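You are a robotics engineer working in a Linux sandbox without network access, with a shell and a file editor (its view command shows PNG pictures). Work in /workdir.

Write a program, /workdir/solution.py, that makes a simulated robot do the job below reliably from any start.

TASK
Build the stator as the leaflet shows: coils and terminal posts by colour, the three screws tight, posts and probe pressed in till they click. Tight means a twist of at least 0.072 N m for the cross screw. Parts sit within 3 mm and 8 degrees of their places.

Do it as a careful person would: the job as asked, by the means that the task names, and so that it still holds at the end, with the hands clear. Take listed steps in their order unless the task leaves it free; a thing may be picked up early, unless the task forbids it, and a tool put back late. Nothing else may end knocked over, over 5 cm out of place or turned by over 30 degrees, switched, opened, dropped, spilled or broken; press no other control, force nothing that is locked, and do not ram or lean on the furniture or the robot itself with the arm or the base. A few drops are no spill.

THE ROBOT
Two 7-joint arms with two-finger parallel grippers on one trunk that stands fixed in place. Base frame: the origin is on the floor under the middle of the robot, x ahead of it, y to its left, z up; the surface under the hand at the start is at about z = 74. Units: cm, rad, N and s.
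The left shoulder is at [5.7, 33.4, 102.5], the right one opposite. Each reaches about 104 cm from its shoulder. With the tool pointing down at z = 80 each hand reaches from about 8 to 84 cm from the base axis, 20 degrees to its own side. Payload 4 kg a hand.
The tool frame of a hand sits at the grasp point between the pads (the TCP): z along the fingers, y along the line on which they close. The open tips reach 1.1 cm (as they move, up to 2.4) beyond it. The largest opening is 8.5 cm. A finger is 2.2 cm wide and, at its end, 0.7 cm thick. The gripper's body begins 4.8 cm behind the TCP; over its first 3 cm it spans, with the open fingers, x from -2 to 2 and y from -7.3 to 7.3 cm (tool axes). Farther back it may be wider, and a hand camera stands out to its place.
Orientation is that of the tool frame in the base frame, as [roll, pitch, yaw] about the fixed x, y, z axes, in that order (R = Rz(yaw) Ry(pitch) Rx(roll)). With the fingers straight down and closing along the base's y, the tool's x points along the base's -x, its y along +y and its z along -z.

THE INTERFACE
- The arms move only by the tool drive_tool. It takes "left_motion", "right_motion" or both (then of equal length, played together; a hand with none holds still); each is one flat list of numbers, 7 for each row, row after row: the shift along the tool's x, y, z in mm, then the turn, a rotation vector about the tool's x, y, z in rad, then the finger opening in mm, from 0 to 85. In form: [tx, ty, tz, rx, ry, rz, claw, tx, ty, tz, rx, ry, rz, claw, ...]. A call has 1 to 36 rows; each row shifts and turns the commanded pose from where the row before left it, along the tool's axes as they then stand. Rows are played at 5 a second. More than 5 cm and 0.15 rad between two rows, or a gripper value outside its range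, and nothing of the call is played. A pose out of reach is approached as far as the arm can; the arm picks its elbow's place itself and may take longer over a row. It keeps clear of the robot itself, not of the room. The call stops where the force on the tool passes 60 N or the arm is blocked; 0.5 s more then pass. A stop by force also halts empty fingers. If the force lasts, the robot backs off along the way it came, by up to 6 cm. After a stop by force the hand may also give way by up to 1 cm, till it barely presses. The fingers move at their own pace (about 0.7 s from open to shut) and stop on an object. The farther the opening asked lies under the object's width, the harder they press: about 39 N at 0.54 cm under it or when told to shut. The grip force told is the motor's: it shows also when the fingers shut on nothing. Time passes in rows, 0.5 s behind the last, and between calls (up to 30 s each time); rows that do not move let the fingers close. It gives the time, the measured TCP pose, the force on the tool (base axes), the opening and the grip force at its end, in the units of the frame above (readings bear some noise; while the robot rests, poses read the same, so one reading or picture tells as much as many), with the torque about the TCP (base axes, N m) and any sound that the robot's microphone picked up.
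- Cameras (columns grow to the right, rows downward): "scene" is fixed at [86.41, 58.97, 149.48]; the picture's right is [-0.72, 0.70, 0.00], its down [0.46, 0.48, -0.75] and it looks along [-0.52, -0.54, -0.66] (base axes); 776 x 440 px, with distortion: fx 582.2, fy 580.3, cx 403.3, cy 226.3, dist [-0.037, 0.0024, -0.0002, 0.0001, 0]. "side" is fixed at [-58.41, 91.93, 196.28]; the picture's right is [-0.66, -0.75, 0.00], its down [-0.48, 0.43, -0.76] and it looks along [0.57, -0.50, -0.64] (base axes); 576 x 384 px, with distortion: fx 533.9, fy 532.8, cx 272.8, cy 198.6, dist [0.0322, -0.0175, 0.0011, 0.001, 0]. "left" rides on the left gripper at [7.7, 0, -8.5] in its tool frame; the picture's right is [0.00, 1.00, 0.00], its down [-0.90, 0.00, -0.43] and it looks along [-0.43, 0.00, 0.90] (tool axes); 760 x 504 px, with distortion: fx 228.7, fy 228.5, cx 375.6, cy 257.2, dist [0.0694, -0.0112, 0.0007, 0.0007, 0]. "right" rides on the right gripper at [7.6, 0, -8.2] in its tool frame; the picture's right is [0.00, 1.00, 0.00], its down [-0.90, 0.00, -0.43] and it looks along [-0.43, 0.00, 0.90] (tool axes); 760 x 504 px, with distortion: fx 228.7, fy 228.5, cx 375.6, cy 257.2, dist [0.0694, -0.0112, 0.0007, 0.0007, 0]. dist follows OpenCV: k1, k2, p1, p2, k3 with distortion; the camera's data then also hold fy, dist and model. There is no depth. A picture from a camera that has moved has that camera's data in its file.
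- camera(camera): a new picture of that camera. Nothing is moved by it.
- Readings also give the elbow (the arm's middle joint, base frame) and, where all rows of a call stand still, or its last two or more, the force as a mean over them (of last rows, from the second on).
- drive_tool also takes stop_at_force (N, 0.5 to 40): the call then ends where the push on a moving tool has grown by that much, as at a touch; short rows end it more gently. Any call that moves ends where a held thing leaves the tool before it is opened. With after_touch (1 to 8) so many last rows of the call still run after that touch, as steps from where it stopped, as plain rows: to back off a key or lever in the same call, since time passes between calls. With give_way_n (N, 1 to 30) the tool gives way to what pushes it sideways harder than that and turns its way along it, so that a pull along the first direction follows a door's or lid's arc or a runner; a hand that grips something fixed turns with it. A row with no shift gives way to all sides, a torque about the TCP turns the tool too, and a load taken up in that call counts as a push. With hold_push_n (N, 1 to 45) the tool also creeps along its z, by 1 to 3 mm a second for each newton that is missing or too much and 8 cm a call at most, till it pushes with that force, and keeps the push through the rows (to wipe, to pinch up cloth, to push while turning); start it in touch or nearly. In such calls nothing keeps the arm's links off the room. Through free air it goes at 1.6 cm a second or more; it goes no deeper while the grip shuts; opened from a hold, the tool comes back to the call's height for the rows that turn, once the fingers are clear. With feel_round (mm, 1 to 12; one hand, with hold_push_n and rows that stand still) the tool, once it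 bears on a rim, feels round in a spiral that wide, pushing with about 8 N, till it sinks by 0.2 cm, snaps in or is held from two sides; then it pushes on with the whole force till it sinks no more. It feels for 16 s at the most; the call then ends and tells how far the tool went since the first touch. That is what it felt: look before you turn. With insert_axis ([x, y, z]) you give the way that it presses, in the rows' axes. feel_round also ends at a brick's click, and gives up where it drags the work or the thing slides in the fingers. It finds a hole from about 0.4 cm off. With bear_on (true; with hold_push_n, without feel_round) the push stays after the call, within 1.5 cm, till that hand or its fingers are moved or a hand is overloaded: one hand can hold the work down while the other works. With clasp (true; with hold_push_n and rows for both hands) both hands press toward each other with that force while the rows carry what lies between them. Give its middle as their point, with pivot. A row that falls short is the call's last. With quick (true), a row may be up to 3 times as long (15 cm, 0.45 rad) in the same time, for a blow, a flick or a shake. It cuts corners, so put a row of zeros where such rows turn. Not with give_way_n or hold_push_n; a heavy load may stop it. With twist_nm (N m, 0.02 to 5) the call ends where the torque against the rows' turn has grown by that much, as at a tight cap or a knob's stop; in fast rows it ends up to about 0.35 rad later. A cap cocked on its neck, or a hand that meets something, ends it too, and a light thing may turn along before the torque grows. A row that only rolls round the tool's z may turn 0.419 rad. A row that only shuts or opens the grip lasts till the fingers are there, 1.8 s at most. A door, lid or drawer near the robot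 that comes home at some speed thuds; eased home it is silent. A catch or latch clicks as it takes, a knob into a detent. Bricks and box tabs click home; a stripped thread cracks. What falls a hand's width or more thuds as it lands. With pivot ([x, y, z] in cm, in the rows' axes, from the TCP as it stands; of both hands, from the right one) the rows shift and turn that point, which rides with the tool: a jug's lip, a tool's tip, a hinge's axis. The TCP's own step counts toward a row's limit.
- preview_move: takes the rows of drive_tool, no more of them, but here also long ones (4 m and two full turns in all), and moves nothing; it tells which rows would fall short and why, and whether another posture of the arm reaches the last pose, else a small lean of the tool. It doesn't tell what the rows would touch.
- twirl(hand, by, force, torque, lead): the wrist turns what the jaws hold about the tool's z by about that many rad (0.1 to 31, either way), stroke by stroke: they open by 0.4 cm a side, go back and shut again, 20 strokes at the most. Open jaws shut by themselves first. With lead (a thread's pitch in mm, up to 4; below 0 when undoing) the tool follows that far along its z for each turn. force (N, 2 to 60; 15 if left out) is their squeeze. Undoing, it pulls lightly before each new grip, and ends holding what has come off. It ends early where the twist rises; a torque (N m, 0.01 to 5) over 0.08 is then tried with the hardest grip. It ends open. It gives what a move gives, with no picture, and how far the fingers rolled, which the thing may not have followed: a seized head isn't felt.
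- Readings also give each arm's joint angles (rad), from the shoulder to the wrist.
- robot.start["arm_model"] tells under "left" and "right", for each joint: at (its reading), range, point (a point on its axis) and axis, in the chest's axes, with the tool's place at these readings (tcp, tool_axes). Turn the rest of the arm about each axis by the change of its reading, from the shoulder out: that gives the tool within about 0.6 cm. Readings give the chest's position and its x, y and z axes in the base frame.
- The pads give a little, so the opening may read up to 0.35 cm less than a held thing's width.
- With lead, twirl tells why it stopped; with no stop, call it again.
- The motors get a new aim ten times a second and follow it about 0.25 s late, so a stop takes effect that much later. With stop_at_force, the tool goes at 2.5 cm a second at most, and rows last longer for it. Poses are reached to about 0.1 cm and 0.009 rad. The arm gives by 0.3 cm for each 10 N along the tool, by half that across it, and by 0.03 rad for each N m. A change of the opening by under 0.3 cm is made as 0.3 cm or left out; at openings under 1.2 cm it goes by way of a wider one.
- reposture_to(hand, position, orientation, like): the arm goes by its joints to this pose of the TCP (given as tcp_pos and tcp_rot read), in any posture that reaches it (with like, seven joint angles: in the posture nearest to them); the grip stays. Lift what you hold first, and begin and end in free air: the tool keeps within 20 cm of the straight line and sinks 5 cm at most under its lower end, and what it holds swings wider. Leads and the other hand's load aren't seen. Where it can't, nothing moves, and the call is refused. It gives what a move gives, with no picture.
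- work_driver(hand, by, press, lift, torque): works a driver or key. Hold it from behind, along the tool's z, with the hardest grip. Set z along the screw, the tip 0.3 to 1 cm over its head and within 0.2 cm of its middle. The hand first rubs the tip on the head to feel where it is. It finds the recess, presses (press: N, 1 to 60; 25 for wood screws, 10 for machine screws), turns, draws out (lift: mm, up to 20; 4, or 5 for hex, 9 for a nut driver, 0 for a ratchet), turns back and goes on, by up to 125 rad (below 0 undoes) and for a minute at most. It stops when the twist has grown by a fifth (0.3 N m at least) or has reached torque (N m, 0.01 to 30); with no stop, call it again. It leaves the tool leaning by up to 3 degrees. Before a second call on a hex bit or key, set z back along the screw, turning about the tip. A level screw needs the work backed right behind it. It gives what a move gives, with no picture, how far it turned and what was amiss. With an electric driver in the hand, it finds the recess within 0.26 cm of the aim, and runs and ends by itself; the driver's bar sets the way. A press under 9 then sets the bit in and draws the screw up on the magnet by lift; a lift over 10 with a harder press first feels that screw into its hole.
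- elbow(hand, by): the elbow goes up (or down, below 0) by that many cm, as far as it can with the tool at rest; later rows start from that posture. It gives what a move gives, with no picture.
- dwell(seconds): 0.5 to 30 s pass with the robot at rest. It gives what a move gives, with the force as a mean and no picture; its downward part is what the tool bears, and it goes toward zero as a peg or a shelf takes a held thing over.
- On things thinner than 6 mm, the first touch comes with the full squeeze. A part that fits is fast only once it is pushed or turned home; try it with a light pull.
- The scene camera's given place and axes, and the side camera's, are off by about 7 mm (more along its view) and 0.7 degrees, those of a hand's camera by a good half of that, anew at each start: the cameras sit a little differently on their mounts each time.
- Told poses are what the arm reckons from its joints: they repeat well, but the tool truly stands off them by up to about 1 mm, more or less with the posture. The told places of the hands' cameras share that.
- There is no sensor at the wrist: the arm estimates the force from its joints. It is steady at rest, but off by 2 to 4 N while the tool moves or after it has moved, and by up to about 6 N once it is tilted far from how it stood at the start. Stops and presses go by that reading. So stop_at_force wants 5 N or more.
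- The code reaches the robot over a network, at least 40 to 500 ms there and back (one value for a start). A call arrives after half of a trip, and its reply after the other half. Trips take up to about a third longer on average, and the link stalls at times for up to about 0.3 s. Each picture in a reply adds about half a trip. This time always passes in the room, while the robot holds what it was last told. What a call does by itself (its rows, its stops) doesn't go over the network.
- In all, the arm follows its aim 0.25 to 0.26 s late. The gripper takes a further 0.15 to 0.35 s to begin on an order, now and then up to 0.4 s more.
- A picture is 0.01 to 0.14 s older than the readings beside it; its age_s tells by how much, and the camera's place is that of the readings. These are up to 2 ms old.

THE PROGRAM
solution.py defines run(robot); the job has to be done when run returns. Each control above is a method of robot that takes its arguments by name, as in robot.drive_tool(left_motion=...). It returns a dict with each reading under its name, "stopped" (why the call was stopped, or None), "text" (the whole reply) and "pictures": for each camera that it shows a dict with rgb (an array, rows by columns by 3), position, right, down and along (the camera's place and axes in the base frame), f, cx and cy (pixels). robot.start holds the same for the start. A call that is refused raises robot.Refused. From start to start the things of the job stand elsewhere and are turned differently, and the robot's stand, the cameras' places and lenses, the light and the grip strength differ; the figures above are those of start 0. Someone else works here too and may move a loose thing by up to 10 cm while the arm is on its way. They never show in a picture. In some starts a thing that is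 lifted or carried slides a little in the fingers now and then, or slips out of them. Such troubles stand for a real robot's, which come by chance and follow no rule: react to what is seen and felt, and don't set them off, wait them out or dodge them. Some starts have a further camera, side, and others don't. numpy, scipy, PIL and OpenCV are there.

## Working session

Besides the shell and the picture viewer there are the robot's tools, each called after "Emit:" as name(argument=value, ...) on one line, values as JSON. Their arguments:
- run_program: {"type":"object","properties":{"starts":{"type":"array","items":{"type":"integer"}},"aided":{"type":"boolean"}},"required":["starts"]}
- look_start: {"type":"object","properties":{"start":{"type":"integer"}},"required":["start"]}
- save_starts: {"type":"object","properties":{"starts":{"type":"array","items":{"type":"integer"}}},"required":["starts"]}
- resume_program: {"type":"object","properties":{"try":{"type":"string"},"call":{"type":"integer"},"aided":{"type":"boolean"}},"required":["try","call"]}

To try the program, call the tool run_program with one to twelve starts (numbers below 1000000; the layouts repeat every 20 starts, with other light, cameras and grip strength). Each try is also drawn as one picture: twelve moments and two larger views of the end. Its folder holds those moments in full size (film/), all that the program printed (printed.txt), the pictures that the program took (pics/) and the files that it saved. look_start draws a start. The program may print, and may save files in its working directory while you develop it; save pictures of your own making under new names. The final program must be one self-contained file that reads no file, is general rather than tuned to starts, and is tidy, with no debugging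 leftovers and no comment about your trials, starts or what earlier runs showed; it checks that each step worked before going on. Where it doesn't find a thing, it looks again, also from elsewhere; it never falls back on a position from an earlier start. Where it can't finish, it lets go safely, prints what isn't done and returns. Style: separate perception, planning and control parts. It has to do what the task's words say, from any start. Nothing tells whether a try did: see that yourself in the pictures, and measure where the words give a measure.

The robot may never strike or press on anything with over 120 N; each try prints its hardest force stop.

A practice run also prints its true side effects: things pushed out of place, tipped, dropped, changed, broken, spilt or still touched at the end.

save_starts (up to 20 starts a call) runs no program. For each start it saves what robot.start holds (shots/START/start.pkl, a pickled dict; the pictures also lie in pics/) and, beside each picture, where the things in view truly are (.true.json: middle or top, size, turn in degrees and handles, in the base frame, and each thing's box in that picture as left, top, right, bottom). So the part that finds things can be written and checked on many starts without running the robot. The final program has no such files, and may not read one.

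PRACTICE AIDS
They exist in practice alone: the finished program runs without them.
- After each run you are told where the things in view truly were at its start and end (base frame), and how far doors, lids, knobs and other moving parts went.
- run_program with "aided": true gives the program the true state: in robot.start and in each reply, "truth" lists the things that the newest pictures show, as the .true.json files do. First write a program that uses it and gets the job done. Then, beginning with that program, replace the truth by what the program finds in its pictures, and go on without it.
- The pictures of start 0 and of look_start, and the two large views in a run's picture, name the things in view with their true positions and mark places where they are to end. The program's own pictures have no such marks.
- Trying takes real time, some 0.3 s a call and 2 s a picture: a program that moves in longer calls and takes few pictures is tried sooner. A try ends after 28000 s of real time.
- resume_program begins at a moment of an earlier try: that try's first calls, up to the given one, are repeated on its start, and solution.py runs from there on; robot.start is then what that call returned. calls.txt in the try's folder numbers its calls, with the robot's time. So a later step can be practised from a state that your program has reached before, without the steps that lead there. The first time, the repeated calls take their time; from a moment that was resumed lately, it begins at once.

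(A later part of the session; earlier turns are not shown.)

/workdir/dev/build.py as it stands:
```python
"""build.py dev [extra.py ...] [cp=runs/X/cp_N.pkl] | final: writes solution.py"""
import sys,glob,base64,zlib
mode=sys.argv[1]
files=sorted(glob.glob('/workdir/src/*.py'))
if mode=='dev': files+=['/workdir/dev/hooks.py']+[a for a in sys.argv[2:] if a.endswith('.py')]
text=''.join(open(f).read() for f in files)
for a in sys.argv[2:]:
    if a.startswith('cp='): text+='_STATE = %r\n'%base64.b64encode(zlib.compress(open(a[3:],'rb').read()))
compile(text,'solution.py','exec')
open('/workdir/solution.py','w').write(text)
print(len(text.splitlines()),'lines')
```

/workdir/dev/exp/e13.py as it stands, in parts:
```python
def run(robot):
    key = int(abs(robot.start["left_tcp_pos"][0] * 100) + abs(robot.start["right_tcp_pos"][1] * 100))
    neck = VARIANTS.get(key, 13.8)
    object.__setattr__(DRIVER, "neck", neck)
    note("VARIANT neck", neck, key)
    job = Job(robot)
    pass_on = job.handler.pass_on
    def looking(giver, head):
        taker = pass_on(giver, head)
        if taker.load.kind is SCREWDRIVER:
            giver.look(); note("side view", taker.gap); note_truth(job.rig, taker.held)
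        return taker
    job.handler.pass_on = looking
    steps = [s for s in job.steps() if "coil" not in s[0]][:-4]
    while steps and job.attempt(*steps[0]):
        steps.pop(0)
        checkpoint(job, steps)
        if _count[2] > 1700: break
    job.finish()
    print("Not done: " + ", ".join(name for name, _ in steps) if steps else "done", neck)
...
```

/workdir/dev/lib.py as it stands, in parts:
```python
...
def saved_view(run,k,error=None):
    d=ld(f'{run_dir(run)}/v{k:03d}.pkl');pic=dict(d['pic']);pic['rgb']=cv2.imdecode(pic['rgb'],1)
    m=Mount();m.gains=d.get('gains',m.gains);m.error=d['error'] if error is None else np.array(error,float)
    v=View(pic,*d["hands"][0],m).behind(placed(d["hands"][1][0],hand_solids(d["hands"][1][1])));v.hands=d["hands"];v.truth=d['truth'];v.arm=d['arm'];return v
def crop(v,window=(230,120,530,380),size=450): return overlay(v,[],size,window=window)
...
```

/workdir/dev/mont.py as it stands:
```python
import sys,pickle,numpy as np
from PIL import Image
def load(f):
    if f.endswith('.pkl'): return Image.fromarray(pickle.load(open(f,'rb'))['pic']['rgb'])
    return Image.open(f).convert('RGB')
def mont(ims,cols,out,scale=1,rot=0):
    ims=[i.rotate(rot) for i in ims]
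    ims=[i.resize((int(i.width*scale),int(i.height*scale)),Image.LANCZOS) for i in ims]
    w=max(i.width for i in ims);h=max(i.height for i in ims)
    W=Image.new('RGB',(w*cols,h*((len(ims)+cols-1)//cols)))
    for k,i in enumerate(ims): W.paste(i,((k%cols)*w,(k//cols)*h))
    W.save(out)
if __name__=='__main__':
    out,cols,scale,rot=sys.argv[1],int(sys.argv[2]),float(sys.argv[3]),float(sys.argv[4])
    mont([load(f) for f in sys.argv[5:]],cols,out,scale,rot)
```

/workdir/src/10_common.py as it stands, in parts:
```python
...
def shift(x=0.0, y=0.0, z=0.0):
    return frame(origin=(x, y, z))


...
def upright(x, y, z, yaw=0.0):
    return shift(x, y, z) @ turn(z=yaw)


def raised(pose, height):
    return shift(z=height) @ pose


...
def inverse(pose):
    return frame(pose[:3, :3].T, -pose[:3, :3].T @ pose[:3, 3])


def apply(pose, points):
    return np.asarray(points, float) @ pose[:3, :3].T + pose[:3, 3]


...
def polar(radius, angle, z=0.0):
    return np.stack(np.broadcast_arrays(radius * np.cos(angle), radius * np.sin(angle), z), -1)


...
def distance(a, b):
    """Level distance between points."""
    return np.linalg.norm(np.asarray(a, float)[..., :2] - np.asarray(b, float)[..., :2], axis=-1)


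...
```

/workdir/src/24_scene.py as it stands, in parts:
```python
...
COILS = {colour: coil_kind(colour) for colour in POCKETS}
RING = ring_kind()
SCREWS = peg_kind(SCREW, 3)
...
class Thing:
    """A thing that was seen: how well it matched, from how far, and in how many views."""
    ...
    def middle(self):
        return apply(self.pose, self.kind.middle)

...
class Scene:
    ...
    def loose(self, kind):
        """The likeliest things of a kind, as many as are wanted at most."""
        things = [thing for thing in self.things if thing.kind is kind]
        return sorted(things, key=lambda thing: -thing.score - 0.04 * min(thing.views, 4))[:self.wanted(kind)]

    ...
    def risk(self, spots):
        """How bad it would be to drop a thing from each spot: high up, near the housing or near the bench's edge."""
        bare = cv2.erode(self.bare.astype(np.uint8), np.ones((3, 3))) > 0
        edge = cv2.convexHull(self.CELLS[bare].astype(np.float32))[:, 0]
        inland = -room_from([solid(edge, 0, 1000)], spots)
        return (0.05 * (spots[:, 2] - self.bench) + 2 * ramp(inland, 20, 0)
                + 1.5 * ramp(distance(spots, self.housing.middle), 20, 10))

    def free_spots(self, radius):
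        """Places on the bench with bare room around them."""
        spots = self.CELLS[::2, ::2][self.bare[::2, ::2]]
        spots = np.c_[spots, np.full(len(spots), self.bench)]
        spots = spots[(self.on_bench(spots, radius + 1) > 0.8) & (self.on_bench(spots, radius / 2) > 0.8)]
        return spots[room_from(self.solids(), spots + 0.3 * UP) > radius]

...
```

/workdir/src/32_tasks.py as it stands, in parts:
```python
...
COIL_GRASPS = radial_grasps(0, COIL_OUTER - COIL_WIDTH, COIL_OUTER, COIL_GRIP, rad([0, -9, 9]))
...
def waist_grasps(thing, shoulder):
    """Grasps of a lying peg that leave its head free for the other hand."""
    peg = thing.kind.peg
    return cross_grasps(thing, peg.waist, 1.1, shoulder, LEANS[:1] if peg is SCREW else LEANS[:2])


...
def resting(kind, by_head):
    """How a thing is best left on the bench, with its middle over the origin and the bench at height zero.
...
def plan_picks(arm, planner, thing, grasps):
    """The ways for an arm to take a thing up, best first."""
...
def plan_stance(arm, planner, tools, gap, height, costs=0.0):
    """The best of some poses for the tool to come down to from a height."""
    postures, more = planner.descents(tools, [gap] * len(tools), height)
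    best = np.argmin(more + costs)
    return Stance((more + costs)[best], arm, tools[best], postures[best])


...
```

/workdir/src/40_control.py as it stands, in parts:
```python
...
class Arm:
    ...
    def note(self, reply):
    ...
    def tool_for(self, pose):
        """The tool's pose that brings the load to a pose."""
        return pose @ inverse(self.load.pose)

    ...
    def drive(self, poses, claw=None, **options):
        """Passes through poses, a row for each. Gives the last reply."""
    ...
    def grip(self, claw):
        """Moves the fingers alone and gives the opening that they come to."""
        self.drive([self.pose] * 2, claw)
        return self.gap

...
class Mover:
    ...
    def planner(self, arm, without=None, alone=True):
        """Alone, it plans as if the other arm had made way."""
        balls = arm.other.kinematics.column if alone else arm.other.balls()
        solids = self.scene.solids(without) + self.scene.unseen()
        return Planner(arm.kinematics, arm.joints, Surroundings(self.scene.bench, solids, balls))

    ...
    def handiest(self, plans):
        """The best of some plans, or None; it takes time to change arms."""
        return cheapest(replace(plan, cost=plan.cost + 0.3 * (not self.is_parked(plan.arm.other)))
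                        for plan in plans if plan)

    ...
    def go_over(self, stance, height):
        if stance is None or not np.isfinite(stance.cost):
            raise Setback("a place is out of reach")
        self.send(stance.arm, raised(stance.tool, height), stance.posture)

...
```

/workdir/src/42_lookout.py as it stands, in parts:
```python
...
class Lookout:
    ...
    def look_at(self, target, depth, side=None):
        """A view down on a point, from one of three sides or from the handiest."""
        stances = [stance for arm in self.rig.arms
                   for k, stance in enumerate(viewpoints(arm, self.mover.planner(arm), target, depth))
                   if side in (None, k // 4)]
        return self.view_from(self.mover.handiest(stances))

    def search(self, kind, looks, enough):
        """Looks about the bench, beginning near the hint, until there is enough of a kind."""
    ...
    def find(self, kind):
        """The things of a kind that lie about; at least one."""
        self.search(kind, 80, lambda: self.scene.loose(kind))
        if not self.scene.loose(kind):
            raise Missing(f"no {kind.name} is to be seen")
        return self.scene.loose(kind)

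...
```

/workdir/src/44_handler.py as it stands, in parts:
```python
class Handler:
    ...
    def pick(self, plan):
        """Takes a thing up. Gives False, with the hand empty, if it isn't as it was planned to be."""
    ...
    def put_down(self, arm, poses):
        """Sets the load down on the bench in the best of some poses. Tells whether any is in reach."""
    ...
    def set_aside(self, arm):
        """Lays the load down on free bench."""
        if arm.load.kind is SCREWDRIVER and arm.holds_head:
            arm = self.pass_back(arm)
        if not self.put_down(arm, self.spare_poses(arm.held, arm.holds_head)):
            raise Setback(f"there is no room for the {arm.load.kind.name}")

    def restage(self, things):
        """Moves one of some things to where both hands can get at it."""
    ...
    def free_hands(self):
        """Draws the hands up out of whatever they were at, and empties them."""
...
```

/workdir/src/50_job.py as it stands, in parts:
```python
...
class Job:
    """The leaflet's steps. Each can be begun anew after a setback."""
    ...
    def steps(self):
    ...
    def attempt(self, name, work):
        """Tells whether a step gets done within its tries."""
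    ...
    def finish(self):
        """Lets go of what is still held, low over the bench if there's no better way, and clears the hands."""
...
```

```bash
cd /workdir && grep -h -A4 "pick screwdriver" runs/036_start*/log.txt | grep gripped | cut -c1-60 | awk '{print $5,$6,$7}' | tr '\n' ';'; echo; for s in 4 5 8 9 14 15; do echo "== $s"; grep -E "pick screw |gripped|LOST|SETBACK (screw|ring)|inserted|felt|head at|taker gap|HANDOVER|put down" runs/036_start$s/log.txt | awk '/screwdriver/{exit} {print}' | sed -e 's/^\[\([0-9]*\) t=[0-9]* v\([0-9]*\)\] */\1 v\2 /' -e 's/  */ /g' | cut -c1-95 | head -42; done | cut -c1-100 | head -150
```

```text
True -0.25 2.84;False 1.46 4.0;tightening screw 1;False 1.48 4.0;tightening screw 1;False 1.61 4.0;tightening screw 1;False 1.61 4.0;tightening screw 1;False 1.37 4.0;tightening screw 1;False 1.65 4.0;tightening screw 1;False 1.62 4.0;tightening screw 1;False 1.47 4.0;tightening screw 1;True -0.28 2.83;True -0.28 2.6;True -0.39 2.55;True -0.14 2.79;True -0.1 2.6;True -0.26 2.85;True -0.15 2.8;False -0.14 2.48;tightening screw 1;True -0.13 2.52;True -0.15 2.52;True -0.15 2.52;True -0.15 2.76;False -0.14 2.48;tightening screw 2;True -0.17 2.52;True -0.21 2.56;True -0.15 2.56;True -0.11 2.84;True -0.06 2.85;True -0.03 2.82;True -0.08 2.88;True -0.06 2.85;True -0.07 2.85;
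== 4
45 v15 gripped True 0.05 1.88 [1.4 0.2 0. ]
59 v18 pick screw right [ 53.04 -23.34 74.35] 0.88 [0.29 0.02 0.42 1.02]
65 v18 gripped True -0.12 0.41 [ 1.3 -1.6 3.9]
75 v18 taker gap 0.88 [ 1.8 1.7 -0.3] [ 1. -0.6 1. ]
83 v19 inserted [-0.05 0.04 0.22] [1. 1.1 1.1]
91 v19 head at screw -0.75 [3.2 1.2 1.6] 0.7
91 v19 SETBACK screw 1 the screw has got away
114 v29 pick screw right [48.88 1.4 74.36] 0.81 [0.04 0. 0.42 1.01]
118 v29 gripped True -0.12 0.41 [ 1.1 -0.8 2.3]
128 v29 taker gap 0.88 [1.7 1.8 0.3] [ 0.7 -0.1 2.3]
137 v30 inserted [ 0.04 -0.03 0.45] [1.2 2. 1.9]
138 v30 felt [-0.18 0.32 0.01] [ 1.5 -1.1 0.2]
145 v30 head at screw -0.07 [0.5 2.1 2.5] 0.71
150 v31 pick screw right [45.8 0.21 74.36] 0.81 [0.04 0.05 0.42 1.02]
155 v31 gripped True -0.1 0.41 [ 2.5 -1.9 0.3]
163 v31 taker gap 0.88 [1.9 0.6 1.4] [1. 0.7 2.3]
172 v32 inserted [ 0. -0.04 1.46] [1.8 1. 2.4]
173 v32 felt [-0.08 -0.42 0.14] [0.9 0.2 1. ]
181 v32 head at screw -0.37 [0.8 0.7 1.9] 0.71
188 v34 pick screw right [41.6 -9.15 74.36] 0.78 [0.58 0.09 0.42 1.04]
193 v34 gripped True -0.12 0.41 [ 1.1 -2. 0.8]
201 v34 taker gap 0.88 [1. 0.7 0.2] [1. 1. 2.7]
209 v35 inserted [-0. -0.01 -0.01] [ 0. 0.6 -0.3]
215 v35 head at screw -0.82 [2.8 1.2 0.2] 0.73
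215 v35 SETBACK screw 3 the screw has got away
225 v38 pick screw right [36.91 24.03 74.36] 0.82 [0.18 0.02 0.42 1.04]
231 v38 gripped True -0.11 0.41 [ 0.3 -0.4 2.1]
233 v38 SETBACK screw 3 the right arm finds no way
237 v38 put down -0.07 [ 26.03 -10.96 74.28]
245 v40 pick screw left [ 26.13 -10.98 74.36] 0.86 [0.19 0.07 0.42 1.02]
249 v40 gripped True -0.11 0.41 [1.6 0.9 1.2]
258 v40 taker gap 0.88 [ 1.1 -1. 0.2] [ 0. -0.1 2.4]
268 v41 inserted [-0. 0.03 0.36] [ 0.5 -1.6 1.4]
269 v41 felt [-0.05 0.27 0.01] [ 1.4 -1. 0.7]
275 v41 head at screw -0.12 [ 1.3 -0.9 1.1] 0.7
287 v42 gripped True -0.15 2.8 [ 1.9 -0.1 3.8]
297 v42 taker gap 2.93 [ 1.1 -1.4 1.1] [-1.8 -1.3 2.3]
391 v55 taker gap 2.48 [-0.4 1. 3. ] [ 1.4 -1. -1.1]
401 v55 put down 0.63 [ 30.04 -11.01 75.83]
414 v57 gripped False -0.14 2.48 [0.8 1.1 2.8]
== 5
44 v15 gripped True 0.02 1.88 [ 0. 1.4 -0.6]
58 v18 pick screw right [70.73 -5.46 74.3 ] 0.82 [0.19 0.08 0.42 1.01]
64 v18 gripped True -0.02 0.36 [-0.5 -0.1 1.1]
73 v18 taker gap 0.88 [ 0.1 -1.5 -0.2] [-2.9 1.9 3.3]
82 v19 inserted [ 0.04 -0.08 1.12] [0. 0. 0.9]
83 v19 felt [-0.06 0.18 -0.02] [-0.2 -1. 1.4]
91 v19 head at screw -0.15 [-0.1 0.5 1.2] 0.71
96 v20 pick screw left [69.92 3.59 74.3 ] 0.78 [0.17 0.05 0.42 1.1 ]
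100 v20 gripped False -0.12 0.0 [0.2 0.3 0.9]
102 v20 SETBACK screw 2 the screw couldn't be gripped
108 v22 pick screw left [72.52 10.44 74.3 ] 0.81 [7.05 0.86 0.42 1.1 ]
111 v23 pick screw left [72.48 10.44 74.3 ] 0.8 [0.1 0.06 0.42 1.1 ]
115 v23 gripped True -0.13 0.36 [0.7 0.4 0.4]
124 v23 taker gap 0.92 [0.4 2.8 2.9] [-3.2 -1.5 1.8]
133 v24 inserted [0.04 0.02 0.99] [-1. 0. 0.8]
134 v24 felt [-0.29 0.21 0.11] [-0.3 0.1 1.6]
142 v24 head at screw 0.23 [-0.7 -0.8 1. ] 0.71
145 v25 SETBACK screw 3 no hand can get at the screw
151 v27 pick screw right [ 81.37 -17.18 74.3 ] 0.87 [0.15 0.09 0.86 1.43]
157 v27 gripped True -0.06 0.88 [-1.4 -3.4 7.3]
164 v27 put down -0.12 [44.1 -6.99 74.18]
169 v28 pick screw right [44. -7. 74.3] 0.78 [0.06 0.07 0.42 1.11]
175 v28 gripped False -0.03 0.0 [-0.8 -0.9 8.2]
177 v28 SETBACK screw 3 the screw couldn't be gripped
184 v30 pick screw left [44.15 -6.64 74.3 ] 0.72 [0.31 0.13 0.42 1.01]
188 v30 gripped True -0.11 0.4 [1. 1.6 0.9]
197 v30 taker gap 0.88 [-2.2 3.1 1.1] [-0.5 -2. 3. ]
205 v31 inserted [0.02 0.07 1.01] [-1.2 -0.8 1.8]
206 v31 felt [-0.26 0.02 0.21] [-2.5 1. 1.5]
212 v31 head at screw 0.17 [-1.4 0.6 3.9] 0.71
222 v32 gripped True -0.11 2.84 [-2.1 -0.3 2.7]
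231 v32 taker gap 2.92 [-0.7 -2.1 1. ] [1.8 2.3 0.6]
395 v55 HANDOVER FAILED None 2.44
408 v55 HANDOVER FAILED None 2.48
420 v55 HANDOVER FAILED None 2.48
430 v55 HANDOVER FAILED None 2.44
510 v64 HANDOVER FAILED None 2.44
524 v64 HANDOVER FAILED None 2.44
536 v64 HANDOVER FAILED None 2.44
548 v64 HANDOVER FAILED None 2.44
== 8
44 v15 gripped True -0.02 1.89 [0. 0.7 0.3]
56 v18 pick screw right [ 44.97 -14.24 74.24] 0.84 [0.27 0.01 0.42 1.01]
62 v18 gripped False 0.04 0.0 [-0.9 0.7 -1.1]
64 v18 SETBACK screw 1 the screw couldn't be gripped
71 v20 pick screw right [ 60.72 -16.69 74.24] 0.8 [0.29 0.12 0.42 1.08]
77 v20 gripped False 0.05 0.0 [-0.4 -0.4 4.9]
79 v20 SETBACK screw 1 the screw couldn't be gripped
87 v22 pick screw right [ 59.69 -13.68 74.24] 0.84 [1.95 1.45 0.42 1.08]
91 v23 pick screw right [53.75 -4.07 74.24] 0.73 [0.73 0.19 0.42 1.08]
94 v24 pick screw right [ 45.68 -14.4 74.24] 0.8 [0.52 0.33 0.42 1.08]
98 v25 pick screw left [ 45.52 -14.49 74.24] 0.92 [0.18 0.01 0.42 1.01]
104 v25 gripped True -0.0 0.38 [ 0.6 -0.6 0.3]
114 v25 taker gap 0.9 [ 0.1 1.8 -1.8] [ 0.1 -1. 3.3]
123 v26 inserted [-0.14 0.16 -0.06] [-1.3 2.8 1.8]
129 v26 head at screw -0.04 [-1.1 -0.3 -0.1] 0.72
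134 v27 pick screw right [53.97 -4.16 74.24] 0.84 [0.23 0.01 0.42 1.09]
138 v27 gripped False 0.04 0.0 [ 0. 0.5 -0.7]
140 v27 SETBACK screw 2 the screw couldn't be gripped
146 v29 pick screw right [56.31 -2.56 74.24] 0.79 [2.46 0.42 0.42 1.09]
150 v30 pick screw right [ 60.03 -13.29 74.24] 0.75 [0.49 0.09 0.42 1.09]
155 v30 gripped False 0.04 0.9 [-0.7 0.2 -0.6]
157 v30 SETBACK screw 2 the screw couldn't be gripped
165 v32 pick screw right [ 59.86 -13.66 74.24] 0.82 [0.44 0.19 0.42 1.09]
170 v32 gripped True 0.04 0.38 [-1.1 0. -0.6]
178 v32 taker gap 0.9 [-0.1 -0.5 0.3] [-0.7 3.8 -4.7]
187 v33 inserted [0.02 0.01 0.47] [-0.5 -0.2 1.3]
188 v33 felt [0.06 0.1 0.04] [-1. -0.5 0.7]
194 v33 head at screw -0.09 [-0.5 0.7 1.1] 0.7
199 v34 pick screw left [56.17 -2.55 74.24] 0.81 [0.2 0.05 0.86 1.02]
203 v34 gripped True -0.03 0.9 [ 0.1 -0.6 0.6]
209 v34 put down -0.06 [ 43.95 -11.01 74.19]
214 v35 pick screw left [ 44.14 -10.92 74.24] 0.74 [0.17 0.17 0.42 1.1 ]
220 v35 gripped True 0.0 0.35 [ 0.7 -0.2 -0.7]
229 v35 taker gap 0.9 [-0.7 2.8 -1.6] [-0.7 -2.4 3.3]
238 v36 inserted [-0.03 0.07 0.24] [-0.3 1.6 -1.2]
244 v36 head at screw -0.06 [-1. 0.5 0.2] 0.72
256 v37 gripped True -0.06 2.85 [ 0.8 -0.1 2.3]
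266 v37 taker gap 2.94 [-2.8 2.5 -0.1] [ 4.9 -6.3 0.3]
338 v46 taker gap 2.82 [ 2.9 -2.4 2.2] [-1.6 0.9 -1.9]
347 v46 put down 0.06 [ 36.07 -27.02 75.13]
360 v48 gripped True -0.03 2.82 [-1.3 -1.2 1.6]
== 9
44 v15 gripped True 0.04 1.89 [-1.1 1.5 -0.8]
58 v18 pick screw right [59.96 -6.88 74.28] 0.73 [0.73 0.04 0.42 1.01]
64 v18 gripped True -0.07 0.36 [ 1.2 -1.6 -0.4]
74 v18 taker gap 0.87 [-1. 0.6 -0.9] [ 0.7 -2.6 2. ]
83 v19 inserted [-0.02 0.02 0.59] [-0.3 1.9 -0.3]
84 v19 felt [-0.23 -0.13 -0.32] [-0.5 2.3 -0.8]
90 v19 head at screw -0.04 [-1. 0.4 -0.9] 0.7
93 v20 SETBACK screw 2 no hand can get at the screw
100 v22 pick screw right [ 56.33 -18.31 74.27] 0.83 [0.25 0.02 0.86 0. ]
103 v22 gripped False 0.55 1.59 [ 0.2 -0.6 0.6]
105 v22 SETBACK screw 2 the screw couldn't be gripped
111 v24 pick screw right [ 60.05 -13.43 74.27] 0.78 [5.89 0.34 0.86 0. ]
114 v25 pick screw right [ 59.9 -13.49 74.27] 0.8 [0.27 0.11 0.42 1.09]
120 v25 gripped True -0.06 0.39 [ 0.6 -0.3 1.1]
124 v25 LOST in reposture_to screw [53.84 11.48 91.69] [0.0, 0.0]
124 v25 SETBACK screw 2 the screw has got away
133 v28 pick screw right [47.04 13.34 74.27] 0.79 [0.13 0.08 0.86 0. ]
139 v28 gripped True -0.05 0.87 [-0.2 -1.6 0.4]
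146 v28 put down -0.05 [ 39.92 -14.96 74.22]
151 v29 pick screw right [ 39.95 -14.97 74.27] 0.77 [0.04 0.02 0.42 1.09]
156 v29 gripped True -0.02 0.39 [ 2.2 -1.5 -1. ]
166 v29 taker gap 0.87 [ 0.6 -0.7 0.4] [0.8 0.6 0. ]
174 v30 inserted [-0.08 -0.07 -0.15] [-2.7 0.8 1. ]
182 v30 head at screw -0.1 [-1.4 -0.2 1.3] 0.71
186 v31 SETBACK screw 3 no hand can get at the screw
```

```bash
cd /workdir && grep -E -A3 "pick screwdriver" runs/036_start14/log.txt | head -9 | cut -c1-200; sed -n 1,60p runs/036_start4/log.txt | cut -c1-170 | grep -v "drive_tool: stopped in row [0-9]* (.* hand): the push" | head -44; cat > dev/t31.py <<'E'
from lib import *
import re
ims=[]
d='/workdir/runs/036_start14'
k=int([re.search(r' v(\d+)\]',l)[1] for l in open(d+'/log.txt') if 'pick screwdriver' in l][0])
v=saved_view(d,k); print([t for t in v.truth if 'driver' in t['name']])
ims.append(crop(v,(180,60,580,460),480))
for k in (17,19,20): ims.append(crop(saved_view('/workdir/runs/036_start4',k),(230,100,530,400),480))
Image.fromarray(np.vstack([np.hstack(ims[:2]),np.hstack(ims[2:])])).save('/workdir/tmp/a.png')
E
cd dev; python t31.py
```

```text
[199 t=424 v30] pick screwdriver left [ 31.29 -45.08  75.03] 0.8 [0.26 0.01 2.84 1.4 ]
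[201 t=428 v30]    drive_tool: stopped in row 7 (left hand): the force on the tool changed by as much as was asked | 
[201 t=428 v30] gripped False 1.46 4.0 [ 0.3  0.4 -1.2]
[203 t=431 v30] SETBACK tightening screw 1 the screwdriver couldn't be gripped
[209 t=441 v32] pick screwdriver left [ 31.34 -45.15  75.06] 0.8 [0.1  0.01 2.84 1.4 ]
[211 t=446 v32]    drive_tool: stopped in row 7 (left hand): the force on the tool changed by as much as was asked | 
[211 t=446 v32] gripped False 1.48 4.0 [ 0.1  1.6 -1.6]
[213 t=449 v32] SETBACK tightening screw 1 the screwdriver couldn't be gripped
[219 t=459 v34] pick screwdriver left [ 31.29 -45.14  75.05] 0.8 [0.04 0.   2.84 1.4 ]
[0 t=0 v0] VARIANT neck 15.0 5575
[30 t=121 v11] calibrated right [-0.54 -0.15  0.78  0.   -0.    0.01] [34.01  9.17 74.08] 178.76453835777048 3
[37 t=141 v14] calibrated left [-0.09 -0.42  0.05 -0.   -0.   -0.01] [34.08  9.14 74.02] 179.0677240010771 3
[37 t=141 v14] CHECKPOINT next: ring
[40 t=147 v15] pick ring left [ 31.15 -20.01  74.03] 0.91 [0.15 0.   1.88 0.  ]
[45 t=155 v15] gripped True 0.05 1.88 [1.4 0.2 0. ]
[48 t=164 v16] in hand ring 0.76 [-0.07  0.1   0.4 ] [1.92 0.66 2.05]
[48 t=164 v16]    truth connection ring [0.03 0.88 0.86] tilt 2
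[48 t=164 v16] housing [ 0.05 -0.07  0.03] None
[52 t=173 v16]    drive_tool: stopped in row 12 (left hand): the force on the tool changed by as much as was asked | 
[52 t=173 v16] lowered [ 0.02 -0.07 -0.02] [0.2 2.2 1.3]
[55 t=176 v17] seated 0.88 [-0.07  0.18 -0.1 ] [-0.08 -0.51  0.03]
[55 t=176 v17]    truth connection ring [0.12 0.79 0.92] tilt 0
[55 t=176 v17] CHECKPOINT next: screw 1
[59 t=185 v18] pick screw right [ 53.04 -23.34  74.35] 0.88 [0.29 0.02 0.42 1.02]
[64 t=193 v18]    drive_tool: stopped in row 8 (right hand): the force on the tool changed by as much as was asked | 
[65 t=195 v18] gripped True -0.12 0.41 [ 1.3 -1.6  3.9]
[75 t=219 v18] taker gap 0.88 [ 1.8  1.7 -0.3] [ 1.  -0.6  1. ]
[81 t=232 v19] housing [ 0.11 -0.15 -0.04] [-0. -0.]
[81 t=232 v19]    truth cross screw [-0.12  0.11  0.04] tilt 1
[83 t=237 v19]    drive_tool: stopped in row 13 (left hand): the force on the tool changed by as much as was asked | 
[83 t=237 v19] inserted [-0.05  0.04  0.22] [1.  1.1 1.1]
[91 t=248 v19] head at screw -0.75 [3.2 1.2 1.6] 0.7
[91 t=248 v19] SETBACK screw 1 the screw has got away
[94 t=250 v20] searched screw [26.    0.   74.02] [(array([45.99,  0.35, 74.33]), np.float64(0.89)), (array([48.57,  1.19, 74.33]), np.float64(0.84))]
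[96 t=256 v21] searched screw [26.   14.   74.02] [(array([45.99,  0.35, 74.33]), np.float64(0.89)), (array([48.57,  1.19, 74.33]), np.float64(0.84))]
[98 t=266 v22] searched screw [40.    0.   74.02] [(array([45.99,  0.35, 74.33]), np.float64(0.89)), (array([48.88,  1.35, 74.36]), np.float64(0.85))]
[100 t=269 v23] searched screw [40.   14.   74.02] [(array([45.99,  0.35, 74.33]), np.float64(0.89)), (array([48.88,  1.35, 74.36]), np.float64(0.85))]
[102 t=276 v24] searched screw [ 26.   -14.    74.02] [(array([45.93,  0.29, 74.36]), np.float64(0.86)), (array([48.88,  1.35, 74.36]), np.float64(0.85))]
[104 t=279 v25] searched screw [ 40.   -14.    74.02] [(array([45.88,  0.18, 74.36]), np.float64(0.91)), (array([48.85,  1.42, 74.36]), np.float64(0.88))]
[106 t=285 v26] searched screw [26.   28.   74.02] [(array([45.88,  0.18, 74.36]), np.float64(0.91)), (array([48.85,  1.42, 74.36]), np.float64(0.88))]
[108 t=293 v27] searched screw [40.   28.   74.02] [(array([45.88,  0.18, 74.36]), np.float64(0.91)), (array([48.85,  1.42, 74.36]), np.float64(0.88))]
[114 t=307 v29] pick screw right [48.88  1.4  74.36] 0.81 [0.04 0.   0.42 1.01]
[117 t=314 v29]    drive_tool: stopped in row 10 (right hand): the force on the tool changed by as much as was asked | 
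[118 t=315 v29] gripped True -0.12 0.41 [ 1.1 -0.8  2.3]
[128 t=340 v29] taker gap 0.88 [1.7 1.8 0.3] [ 0.7 -0.1  2.3]
[134 t=353 v30] housing [0. 0. 0.] [-0. -0.]
[134 t=353 v30]    truth cross screw [-0.02  0.1  -0.13] tilt 3
[137 t=358 v30]    drive_tool: stopped in row 12 (left hand): the force on the tool changed by as much as was asked | 
[137 t=358 v30] inserted [ 0.04 -0.03  0.45] [1.2 2.  1.9]
[138 t=371 v30]    drive_tool: stopped in row 3 (left hand): it sank and bears again, or is held from two sides | the left tool went since the first touch: [-0.22, 0.38, 
[138 t=371 v30] felt [-0.18  0.32  0.01] [ 1.5 -1.1  0.2]
[145 t=381 v30]    drive_tool: stopped in row 14 (left hand): the force on the tool changed by as much as was asked | 
[145 t=381 v30] head at screw -0.07 [0.5 2.1 2.5] 0.71
[{'name': 'cross screwdriver', 'centre': [31.3, -44.9, 75.5], 'size': [20.4, 3.4, 3.1], 'yaw': 3.0, 'tilt': 0, 'foot_top_z': [74.0, 77.1], 'handles': [[25.6, -45.2, 75.5]]}]
```

View /workdir/tmp/a.png

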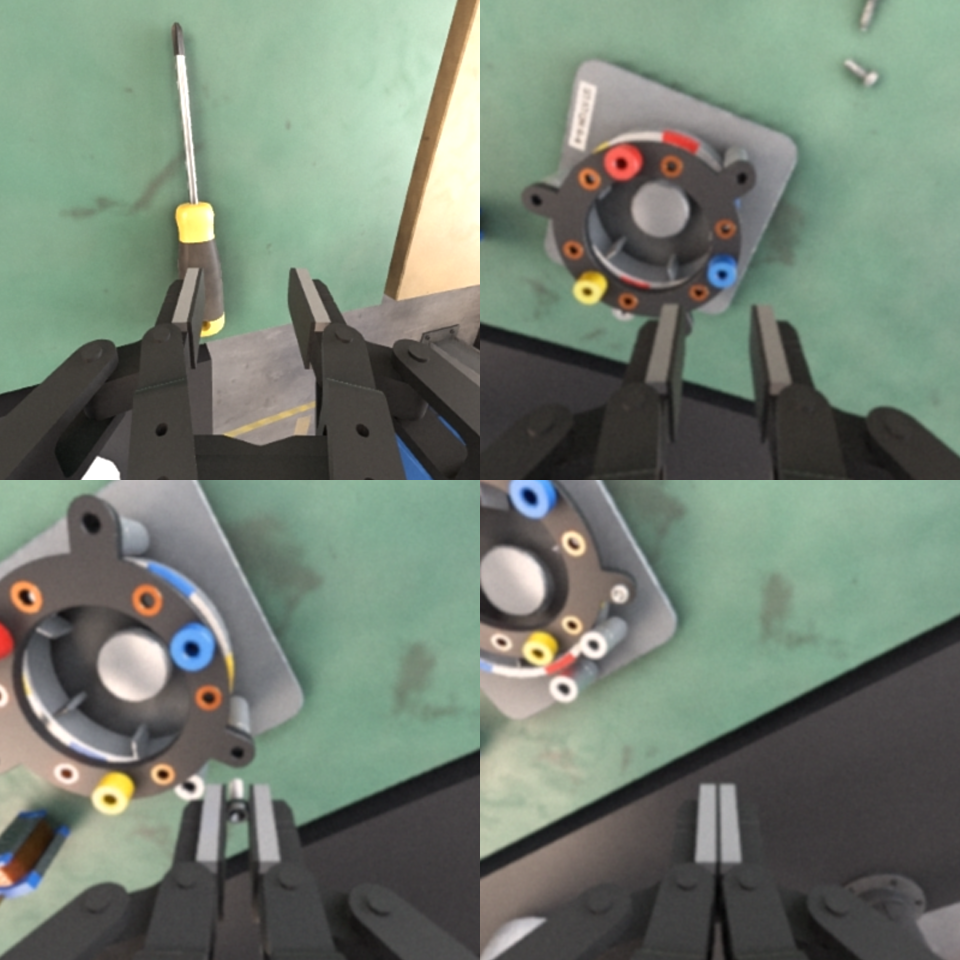

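```bash
cd /workdir && cat > dev/t32.py <<'E'
import re,glob,sys,numpy as np
num=lambda s:np.array([float(x) for x in re.findall(r'-?\d+\.\d*',s)])
for s in sys.argv[2:]:
    L=open(f'/workdir/runs/{sys.argv[1]}_start{s}/log.txt').read().splitlines()
    bit=None
    for i,l in enumerate(L):
        if '] bit ' in l: bit=num(l.split('[',2)[2])[:3]
        if '] aim ' in l:
            q=num(l.split('lean')[1]); tr=num(L[i+1].split('screw')[1])[:3] if 'truth' in L[i+1] else None
            t0=int(re.search(r't=(\d+)',l)[1]); outs=[]
            for m in L[i+1:i+8]:
                if 'work_driver' in m:
                    t=int(re.search(r't=(\d+)',m)[1]); outs.append(m.split('work_driver: ')[1].replace('the bit has ','').replace(' | turned:','').replace('the twist has grown','TW')[:26]+f'({t-t0}s)'); t0=t
                elif 'truth' not in m: break
            print(s,re.search(r'\[(\d+)',l)[1],'bit',bit[:2],'err',tr,'q7 %.1f'%q[-1],' '.join(outs)[:110])
E
python dev/t32.py 036 1 2 3 15 5 8
```

```text
1 202 bit [0.04 0.01] err [-0.17  0.01 -0.04] q7 -0.8 None 12.113(66s) None 5.952(45s) None 12.706(51s) TW 7.732(35s) TW 0.07(20s)
1 226 bit [-0.03 -0.01] err [-0.1   0.03  0.27] q7 -2.0 None 8.744(64s) None 15.848(51s) None 13.544(49s) TW 8.133(34s) TW 0.087(13s)
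1 244 bit [-0.17  0.04] err [-0.07  0.05 -0.02] q7 -0.8 None 12.828(54s) None 14.259(48s) TW 11.886(46s) TW 0.087(8s)
2 203 bit [ 0.11 -0.02] err [-0.03 -0.06  0.01] q7 -0.8 None 13.195(58s) None 14.277(48s) TW 11.449(45s) TW 0.0(8s)
2 231 bit [-0.44 -0.04] err [-0.05 -0.16  0.04] q7 0.6 slid off the head 0.0(35s)
2 250 bit [-0.41  0.1 ] err [-0.06 -0.15  0.03] q7 1.2 found no recess 0.0(63s)
2 278 bit [-0.42 -0.11] err [-0.06 -0.12  0.04] q7 0.1 left its recess 4.032(57s)
2 294 bit [-0.41 -0.14] err [-0.1  -0.11 -0.08] q7 2.2 slid off the head 1.169(25s)
2 356 bit [-0.33 -0.11] err [-0.02 -0.11 -0.12] q7 -0.9 None 12.828(59s) None 14.259(47s) TW 7.121(28s) TW 0.0(10s)
2 378 bit [-0.45 -0.07] err [-0.08 -0.17 -0.03] q7 1.2 found no recess 0.0(63s)
2 413 bit [-0.56 -0.07] err [-0.07 -0.14 -0.01] q7 -0.8 slid off the head 0.925(14s)
2 446 bit [-0.62 -0.08] err [-0.06 -0.17 -0.02] q7 0.6 found no recess 0.0(63s)
2 478 bit [-0.66 -0.05] err [-0.07 -0.11  0.02] q7 -1.9 None 12.828(59s) None 14.277(50s) TW 11.886(46s) TW 0.0(8s)
3 191 bit [-0.34 -0.1 ] err [ 0.21  0.15 -0.18] q7 -0.4 None 8.046(65s) None 14.783(49s) None 13.753(46s) found no recess 4.224(27s)
3 211 bit [-0.41  0.13] err [ 0.14  0.11 -0.67] q7 0.6 TW 0.087(13s) found no recess 0.0(63s)
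3 231 bit [-0.38 -0.19] err [ 0.19  0.16 -0.66] q7 -0.9 TW 1.431(12s) TW 0.0(8s)
3 251 bit [-0.37  0.06] err [ 0.15  0.01 -0.17] q7 0.8 slid off the head 5.794(49s)
3 266 bit [-0.47  0.01] err [ 0.16  0.03 -0.17] q7 0.8 None 13.369(56s) None 14.573(54s) None 13.753(46s) TW 2.321(12s) TW 0.087(8s)
3 282 bit [-0.27  0.07] err [ 0.16  0.1  -0.15] q7 0.7 None 9.442(66s) it turns freely and follow(27s)
3 299 bit [-0.27  0.1 ] err [ 0.12  0.14 -0.16] q7 2.2 None 6.824(68s) None 15.848(51s) None 15.848(50s) TW 2.426(13s) TW 0.0(8s)
15 253 bit [-0.27 -0.04] err [ 0.16  0.03 -0.14] q7 -0.2 found no recess 0.0(35s)
15 276 bit [-0.35  0.03] err [ 0.16  0.06 -0.24] q7 -0.1 None 11.449(48s) None 15.272(53s) TW 12.095(50s) TW 0.087(7s)
15 321 bit [-0.21  0.05] err [ 0.09  0.05 -0.13] q7 -0.7 found no recess 3.683(48s)
15 335 bit [-0.19  0.03] err [ 0.01  0.03 -0.22] q7 -2.2 None 2.635(71s) None 14.259(49s) TW 14.05(48s) TW 0.087(15s)
15 353 bit [ 0.43 -0.07] err [-0.01  0.07 -0.15] q7 2.3 None 14.765(60s) None 14.277(46s) TW 9.704(41s) TW 0.0(7s)
5 248 bit [-0.25 -0.  ] err [ 0.07  0.02 -0.05] q7 0.6 left its recess 2.635(44s)
5 269 bit [-0.08  0.13] err [-0.03  0.06 -0.01] q7 2.2 slid off the head 0.0(19s)
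5 282 bit [-0.06  0.1 ] err [ 0.04  0.16 -0.02] q7 -1.5 left its recess 3.665(15s)
5 304 bit [-0.19  0.12] err [-0.05  0.14 -0.1 ] q7 1.6 None 12.497(58s) None 15.115(52s) TW 7.313(34s) TW 0.0(8s)
5 324 bit [-0.38 -0.01] err [ 0.13 -0.16  0.23] q7 -0.1 slid off the head 2.112(38s)
5 342 bit [-0.49  0.03] err [ 0.14 -0.13  0.04] q7 -0.1 None 5.952(57s) left its recess 3.281(30s)
5 365 bit [ 0.45 -0.02] err [ 0.02 -0.15 -0.08] q7 2.5 slid off the head 7.313(49s)
5 386 bit [0.29 0.08] err [ 0.02 -0.12 -0.09] q7 2.5 left its recess 6.301(52s)
5 444 bit [0.18 0.11] err [ 0.12 -0.08 -0.09] q7 -1.1 found no recess 8.43(63s)
5 458 bit [-0.16  0.05] err [ 0.12 -0.09 -0.16] q7 -1.6 None 12.933(59s) None 12.741(51s) found no recess 0.0(14s)
5 483 bit [-0.02  0.14] err [ 0.03 -0.11 -0.49] q7 2.5 slid off the head 0.087(21s)
5 496 bit [0.03 0.02] err [ 0.1  -0.12 -0.47] q7 -1.1 TW 2.007(13s) slid off the head 0.0(39s)
5 568 bit [-0.24 -0.04] err [ 0.14 -0.07 -0.46] q7 -1.1 TW 0.0(12s) TW 0.0(8s)
8 283 bit [-0.01 -0.09] err [-0.14  0.04 -0.04] q7 -2.4 slid off the head 0.0(30s)
8 298 bit [-0.16 -0.03] err [-0.09 -0.04 -0.07] q7 0.2 found no recess 1.239(60s)
8 313 bit [-0.4   0.15] err [-0.1  -0.04 -0.15] q7 -0.8 left its recess 0.908(13s)
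8 327 bit [-0.41  0.12] err [-0.13 -0.07 -0.16] q7 -1.8 slid off the head 0.0(19s)
8 429 bit [0.12 0.09] err [-0.02 -0.12 -0.07] q7 -0.8 slid off the head 5.358(53s)
8 443 bit [-0.49  0.02] err [-0.21 -0.03 -0.11] q7 -0.8 None 4.381(60s) found no recess 0.0(13s)
8 462 bit [-0.47  0.07] err [-0.17 -0.05 -0.22] q7 -0.8 None 10.943(63s) TW 13.614(45s) TW 0.087(18s)
8 486 bit [-0.15 -0.07] err [-0.18  0.05 -0.05] q7 1.9 None 13.893(59s) None 14.277(48s) TW 10.577(44s) TW 0.0(8s)
8 505 bit [-0.46  0.  ] err [-0.11 -0.05 -0.02] q7 0.1 None 11.1(56s) None 14.277(47s) TW 12.758(48s) TW 0.0(15s)
```

```bash
cd /workdir && for s in 4 8 15; do echo "== $s"; grep -B5 -A7 "LOST in" runs/036_start$s/log.txt | cut -c1-190 | grep -v "drive_tool: stopped in row [0-9]* (.* hand): the force on" | head -26; done; echo == 9; grep -B8 -A6 "HANDOVER" runs/036_start9/log.txt | cut -c1-200 | head -20
```

```text
== 4
[969 t=2567 v123] housing [0. 0. 0.] [-0. -0.]
[972 t=2570 v123] aim [39.1   5.46 82.84] lean 0.2 [ 0.86  0.51  0.02  1.32 -0.01  1.31 -0.84]
[972 t=2570 v123]    truth cross screwdriver [-0.23  0.13 11.86] tilt 86
[973 t=2610 v123]    work_driver: the twist has grown | turned: 0.0
[974 t=2632 v123]    work_driver: the twist has grown | turned: 0.087
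[977 t=2636 v123]    LOST in reposture_to screwdriver [49.14 -9.04 92.6 ] [3.68, 2.48]
[977 t=2636 v123] SETBACK tightening screw 2 the screwdriver has got away
[980 t=2641 v124] searched screwdriver [ 54.   -14.    74.02] [(array([ 44.98, -11.3 ,  75.15]), np.float64(0.82))]
[985 t=2651 v126] pick screwdriver right [ 45.23 -11.14  75.14] 0.72 [0.26 0.02 2.84 0.56]
[991 t=2662 v126] gripped True -0.21 2.56 [ 0.3 -0.9  2.6]
[1001 t=2683 v126] taker gap 3.36 [ 2.5 -2.5  0. ] [1.8 3.2 0.8]
[1004 t=2685 v127] side view 3.36
== 8
[347 t=987 v46] put down 0.06 [ 36.07 -27.02  75.13]
[354 t=1000 v48] pick screwdriver left [ 36.15 -26.9   75.03] 0.79 [0.18 0.   2.84 0.13]
[360 t=1014 v48] gripped True -0.03 2.82 [-1.3 -1.2  1.6]
[362 t=1016 v48]    LOST in reposture_to screwdriver [ 45.88 -12.37  89.32] [2.05, 4.16]
[362 t=1016 v48] SETBACK tightening screw 1 the screwdriver has got away
[365 t=1026 v49] searched screwdriver [ 40.   -14.    73.91] [(array([54.57, -3.79, 75.01]), np.float64(0.77))]
[370 t=1037 v51] SETBACK tightening screw 1 no hand can get at the screwdriver
[377 t=1053 v53] pick screwdriver right [54.41 -3.84 75.02] 0.83 [0.21 0.01 2.84 0.04]
[381 t=1065 v54] pick screwdriver left [54.37 -3.97 75.04] 0.85 [0.15 0.01 2.84 0.7 ]
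[387 t=1079 v54] gripped True -0.08 2.88 [ 0.3 -0.3  3.6]
== 15
[30 t=116 v11] calibrated right [-0.03 -0.26  0.37 -0.01  0.    0.  ] [48.2   1.77 74.13] -113.22669817277865 3
[37 t=137 v14] calibrated left [ 0.39  0.17 -0.7  -0.01  0.   -0.  ] [48.06  1.7  74.15] -113.11095596862299 3
[37 t=137 v14] CHECKPOINT next: ring
[40 t=142 v15] pick ring left [ 35.96 -21.87  74.15] 0.83 [0.18 0.   1.88 0.  ]
[45 t=151 v15] gripped True -0.03 1.89 [-0.6  0.1  0. ]
[46 t=151 v15]    LOST in drive_tool ring [ 35.95 -21.94  82.08] [1.03, 2.05]
[46 t=151 v15] SETBACK ring the ring has got away
[49 t=158 v16] searched ring [ 40.   -28.    74.15] [(array([ 35.08, -21.95,  74.14]), np.float64(0.95))]
[54 t=167 v18] pick ring left [ 35.1  -21.91  74.14] 0.85 [0.05 0.   1.88 0.  ]
[59 t=177 v18] gripped True -0.1 1.89 [ 0.1  0.5 -0.3]
[62 t=182 v19] in hand ring 0.85 [-0.    0.04 -0.03] [-0.1   0.36  0.18]
[62 t=182 v19]    truth connection ring [-0.74  0.38  0.8 ] tilt 0
[62 t=182 v19] housing [-0.02 -0.01  0.  ] None
--
[277 t=720 v38]    work_driver: None | turned: 11.449
[278 t=773 v38]    work_driver: None | turned: 15.272
[279 t=823 v38]    work_driver: the twist has grown | turned: 12.095
[280 t=830 v38]    work_driver: the twist has grown | turned: 0.087
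[281 t=832 v38] CHECKPOINT next: tightening screw 2
[282 t=832 v38]    LOST in reposture_to screwdriver [ 44.95 -15.26  99.73] [2.44, 4.0]
[282 t=832 v38] SETBACK tightening screw 2 the screwdriver has got away
[284 t=837 v39] searched screwdriver [ 40.   -14.    74.15] [(array([ 35.75, -10.04,  75.28]), np.float64(0.76))]
[289 t=845 v41] pick screwdriver left [ 35.65 -10.04  75.25] 0.76 [0.12 0.01 2.84 0.13]
[294 t=857 v41] gripped True -0.28 2.6 [ 1.1 -0.2  1.7]
[303 t=877 v41] taker gap 3.15 [-1.5  2.  -1.5] [-1.1 -2.  -2.2]
[306 t=880 v42] side view 3.15
== 9
[217 t=497 v34]    drive_tool: stopped in row 14 (left hand): the force on the tool changed by as much as was asked | 
[217 t=497 v34] inserted [-0.04  0.02  0.12] [0.3 1.1 1. ]
[225 t=509 v34]    drive_tool: stopped in row 13 (left hand): the force on the tool changed by as much as was asked | 
[225 t=509 v34] head at screw 0.3 [-0.9  1.1  1. ] 0.71
[226 t=510 v34] CHECKPOINT next: tightening screw 1
[229 t=516 v35] pick screwdriver left [ 35.91 -28.53  75.07] 0.8 [0.41 0.04 2.84 0.12]
[234 t=526 v35]    drive_tool: stopped in row 10 (left hand): the force on the tool changed by as much as was asked | 
[235 t=528 v35] gripped True -0.07 2.85 [0.7 2.1 2.9]
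[245 t=549 v35] HANDOVER FAILED None 2.91
[247 t=552 v35] SETBACK tightening screw 1 the handover failed
[247 t=552 v35] SETBACK in recovery there is no room for the screwdriver
[247 t=552 v35] SETBACK in recovery there is no room for the screwdriver
[247 t=552 v35] SETBACK in recovery there is no room for the screwdriver
[247 t=552 v35] SETBACK in recovery there is no room for the screwdriver
[252 t=566 v35]    drive_tool: stopped in row 11 (left hand): the force on the tool changed by as much as was asked | 
```

```bash
cd /workdir
cat > dev/exp/e14.py <<'E'


def run(robot):
    job = Job(robot); sc, h, lk, mv = job.scene, job.handler, job.lookout, job.mover
    rng = np.random.default_rng(int(abs(robot.start["left_tcp_pos"][0] * 100)))
    job.attempt("survey", lk.survey)
    mode = [0]
    close_on = Arm.close_on
    def closing(arm, width):
        if width < 0.5:
            if mode[0] in (1, 3):
                arm.drive([raised(arm.pose, -0.13)] * 2)
            if mode[0] in (2, 3):
                arm.grip(0.65)
        return close_on(arm, width)
    Arm.close_on = closing
    def truth_of(name, near):
        ts = [t for t in job.rig.last.get("truth") or [] if t["name"].endswith(name)]
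        return min(ts, key=lambda t: distance(t["centre"], near), default=None)
    def screw_test():
        things = lk.find(SCREWS)
        picks = [p for arm in job.rig.arms for t in things for p in plan_picks(arm, mv.planner(arm, t), t, waist_grasps(t, arm.kinematics.shoulder))]
        if not picks:
            return h.restage(things)
        plan = mv.handiest([replace(p, cost=p.cost + 0.3 * rng.random()) for p in picks])
        take = h.take
        def taking(arm, thing, grasp):
            t = truth_of("cross screw", thing.middle)
            err = t and apply(inverse(thing.pose), t["centre"]) - [0, 0, 1]
            try:
                take(arm, thing, grasp); ok = True
            except Setback:
                ok = False
                raise
            finally:
                note("TEST", mode[0], ok, arm.name, "err", err, t and t["tilt"], "gap", arm.gap)
                mode[0] = (mode[0] + 1) % 4
        h.take = taking
        try:
            if h.pick(plan):
                arm = plan.arm
                held = arm.held
                poses = [upright(*held.middle[:2], sc.bench, rng.uniform(-.5, .5)) @ upright(0, 0, 0, np.arctan2(held.pose[1, 2], held.pose[0, 2])) @ SCREWS.rest]
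                if not h.put_down(arm, poses):
                    h.set_aside(arm)
        finally:
            h.take = take
    for i in range(34):
        try:
            screw_test()
        except Setback as e:
            note("SETBACK", e)
            if isinstance(e, Missing): break
            with contextlib.suppress(Setback): h.free_hands()
    Arm.close_on = close_on
    for thing in [t for k in COILS.values() for t in sc.loose(k)]:
        try:
            plan = mv.handiest([p for arm in job.rig.arms for p in plan_picks(arm, mv.planner(arm, thing), thing, COIL_GRASPS)])
            if not plan or not (h.pick(plan) or h.pick(plan)): continue
            arm = plan.arm
            spots = sc.free_spots(4); spots = spots[distance(spots, arm.kinematics.shoulder) < 65]
            spot = spots[np.argsort(sc.risk(spots) + rng.random(len(spots)) * .5)[0]]
            st = plan_stance(arm, mv.planner(arm), [arm.tool_for(upright(*spot, y) @ resting(thing.kind, False)) for y in np.arange(6)], 4, 9)
            mv.go_over(st, rng.uniform(7, 13))
            arm.load = None
            d = polar(rng.uniform(.5, 2.5), rng.uniform(0, 6.3))
            ps = [shift(*d * k) @ arm.pose for k in (1, 2, 3, 4)]
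            arm.drive(ps, 5.0)
            arm.grip(2.0)
            lk.look_at(spot, 26)
            ts = [t for t in job.rig.last["truth"] if t["name"].startswith(thing.kind.name.split()[0] + " stator")]
            t = min(ts, key=lambda t: distance(t["centre"], spot) + 30 * (t["tilt"] < 10))
            note("DROPPED", t, round(float(distance(t["centre"], spot)), 1))
            if t["tilt"] > 10:
                for side, depth in ((0, 18), (1, 11), (2, 11)):
                    lk.look_at(np.array(t["centre"]), depth, side); note("COILVIEW", t["name"], t["centre"])
            sc.things.append(Thing(RING, shift(*t["centre"][:2], sc.bench), 0.1))
        except Setback as e:
            note("SETBACK", e)
    job.finish()
E
python dev/build.py dev dev/exp/e14.py
```

```text
2734 lines
```

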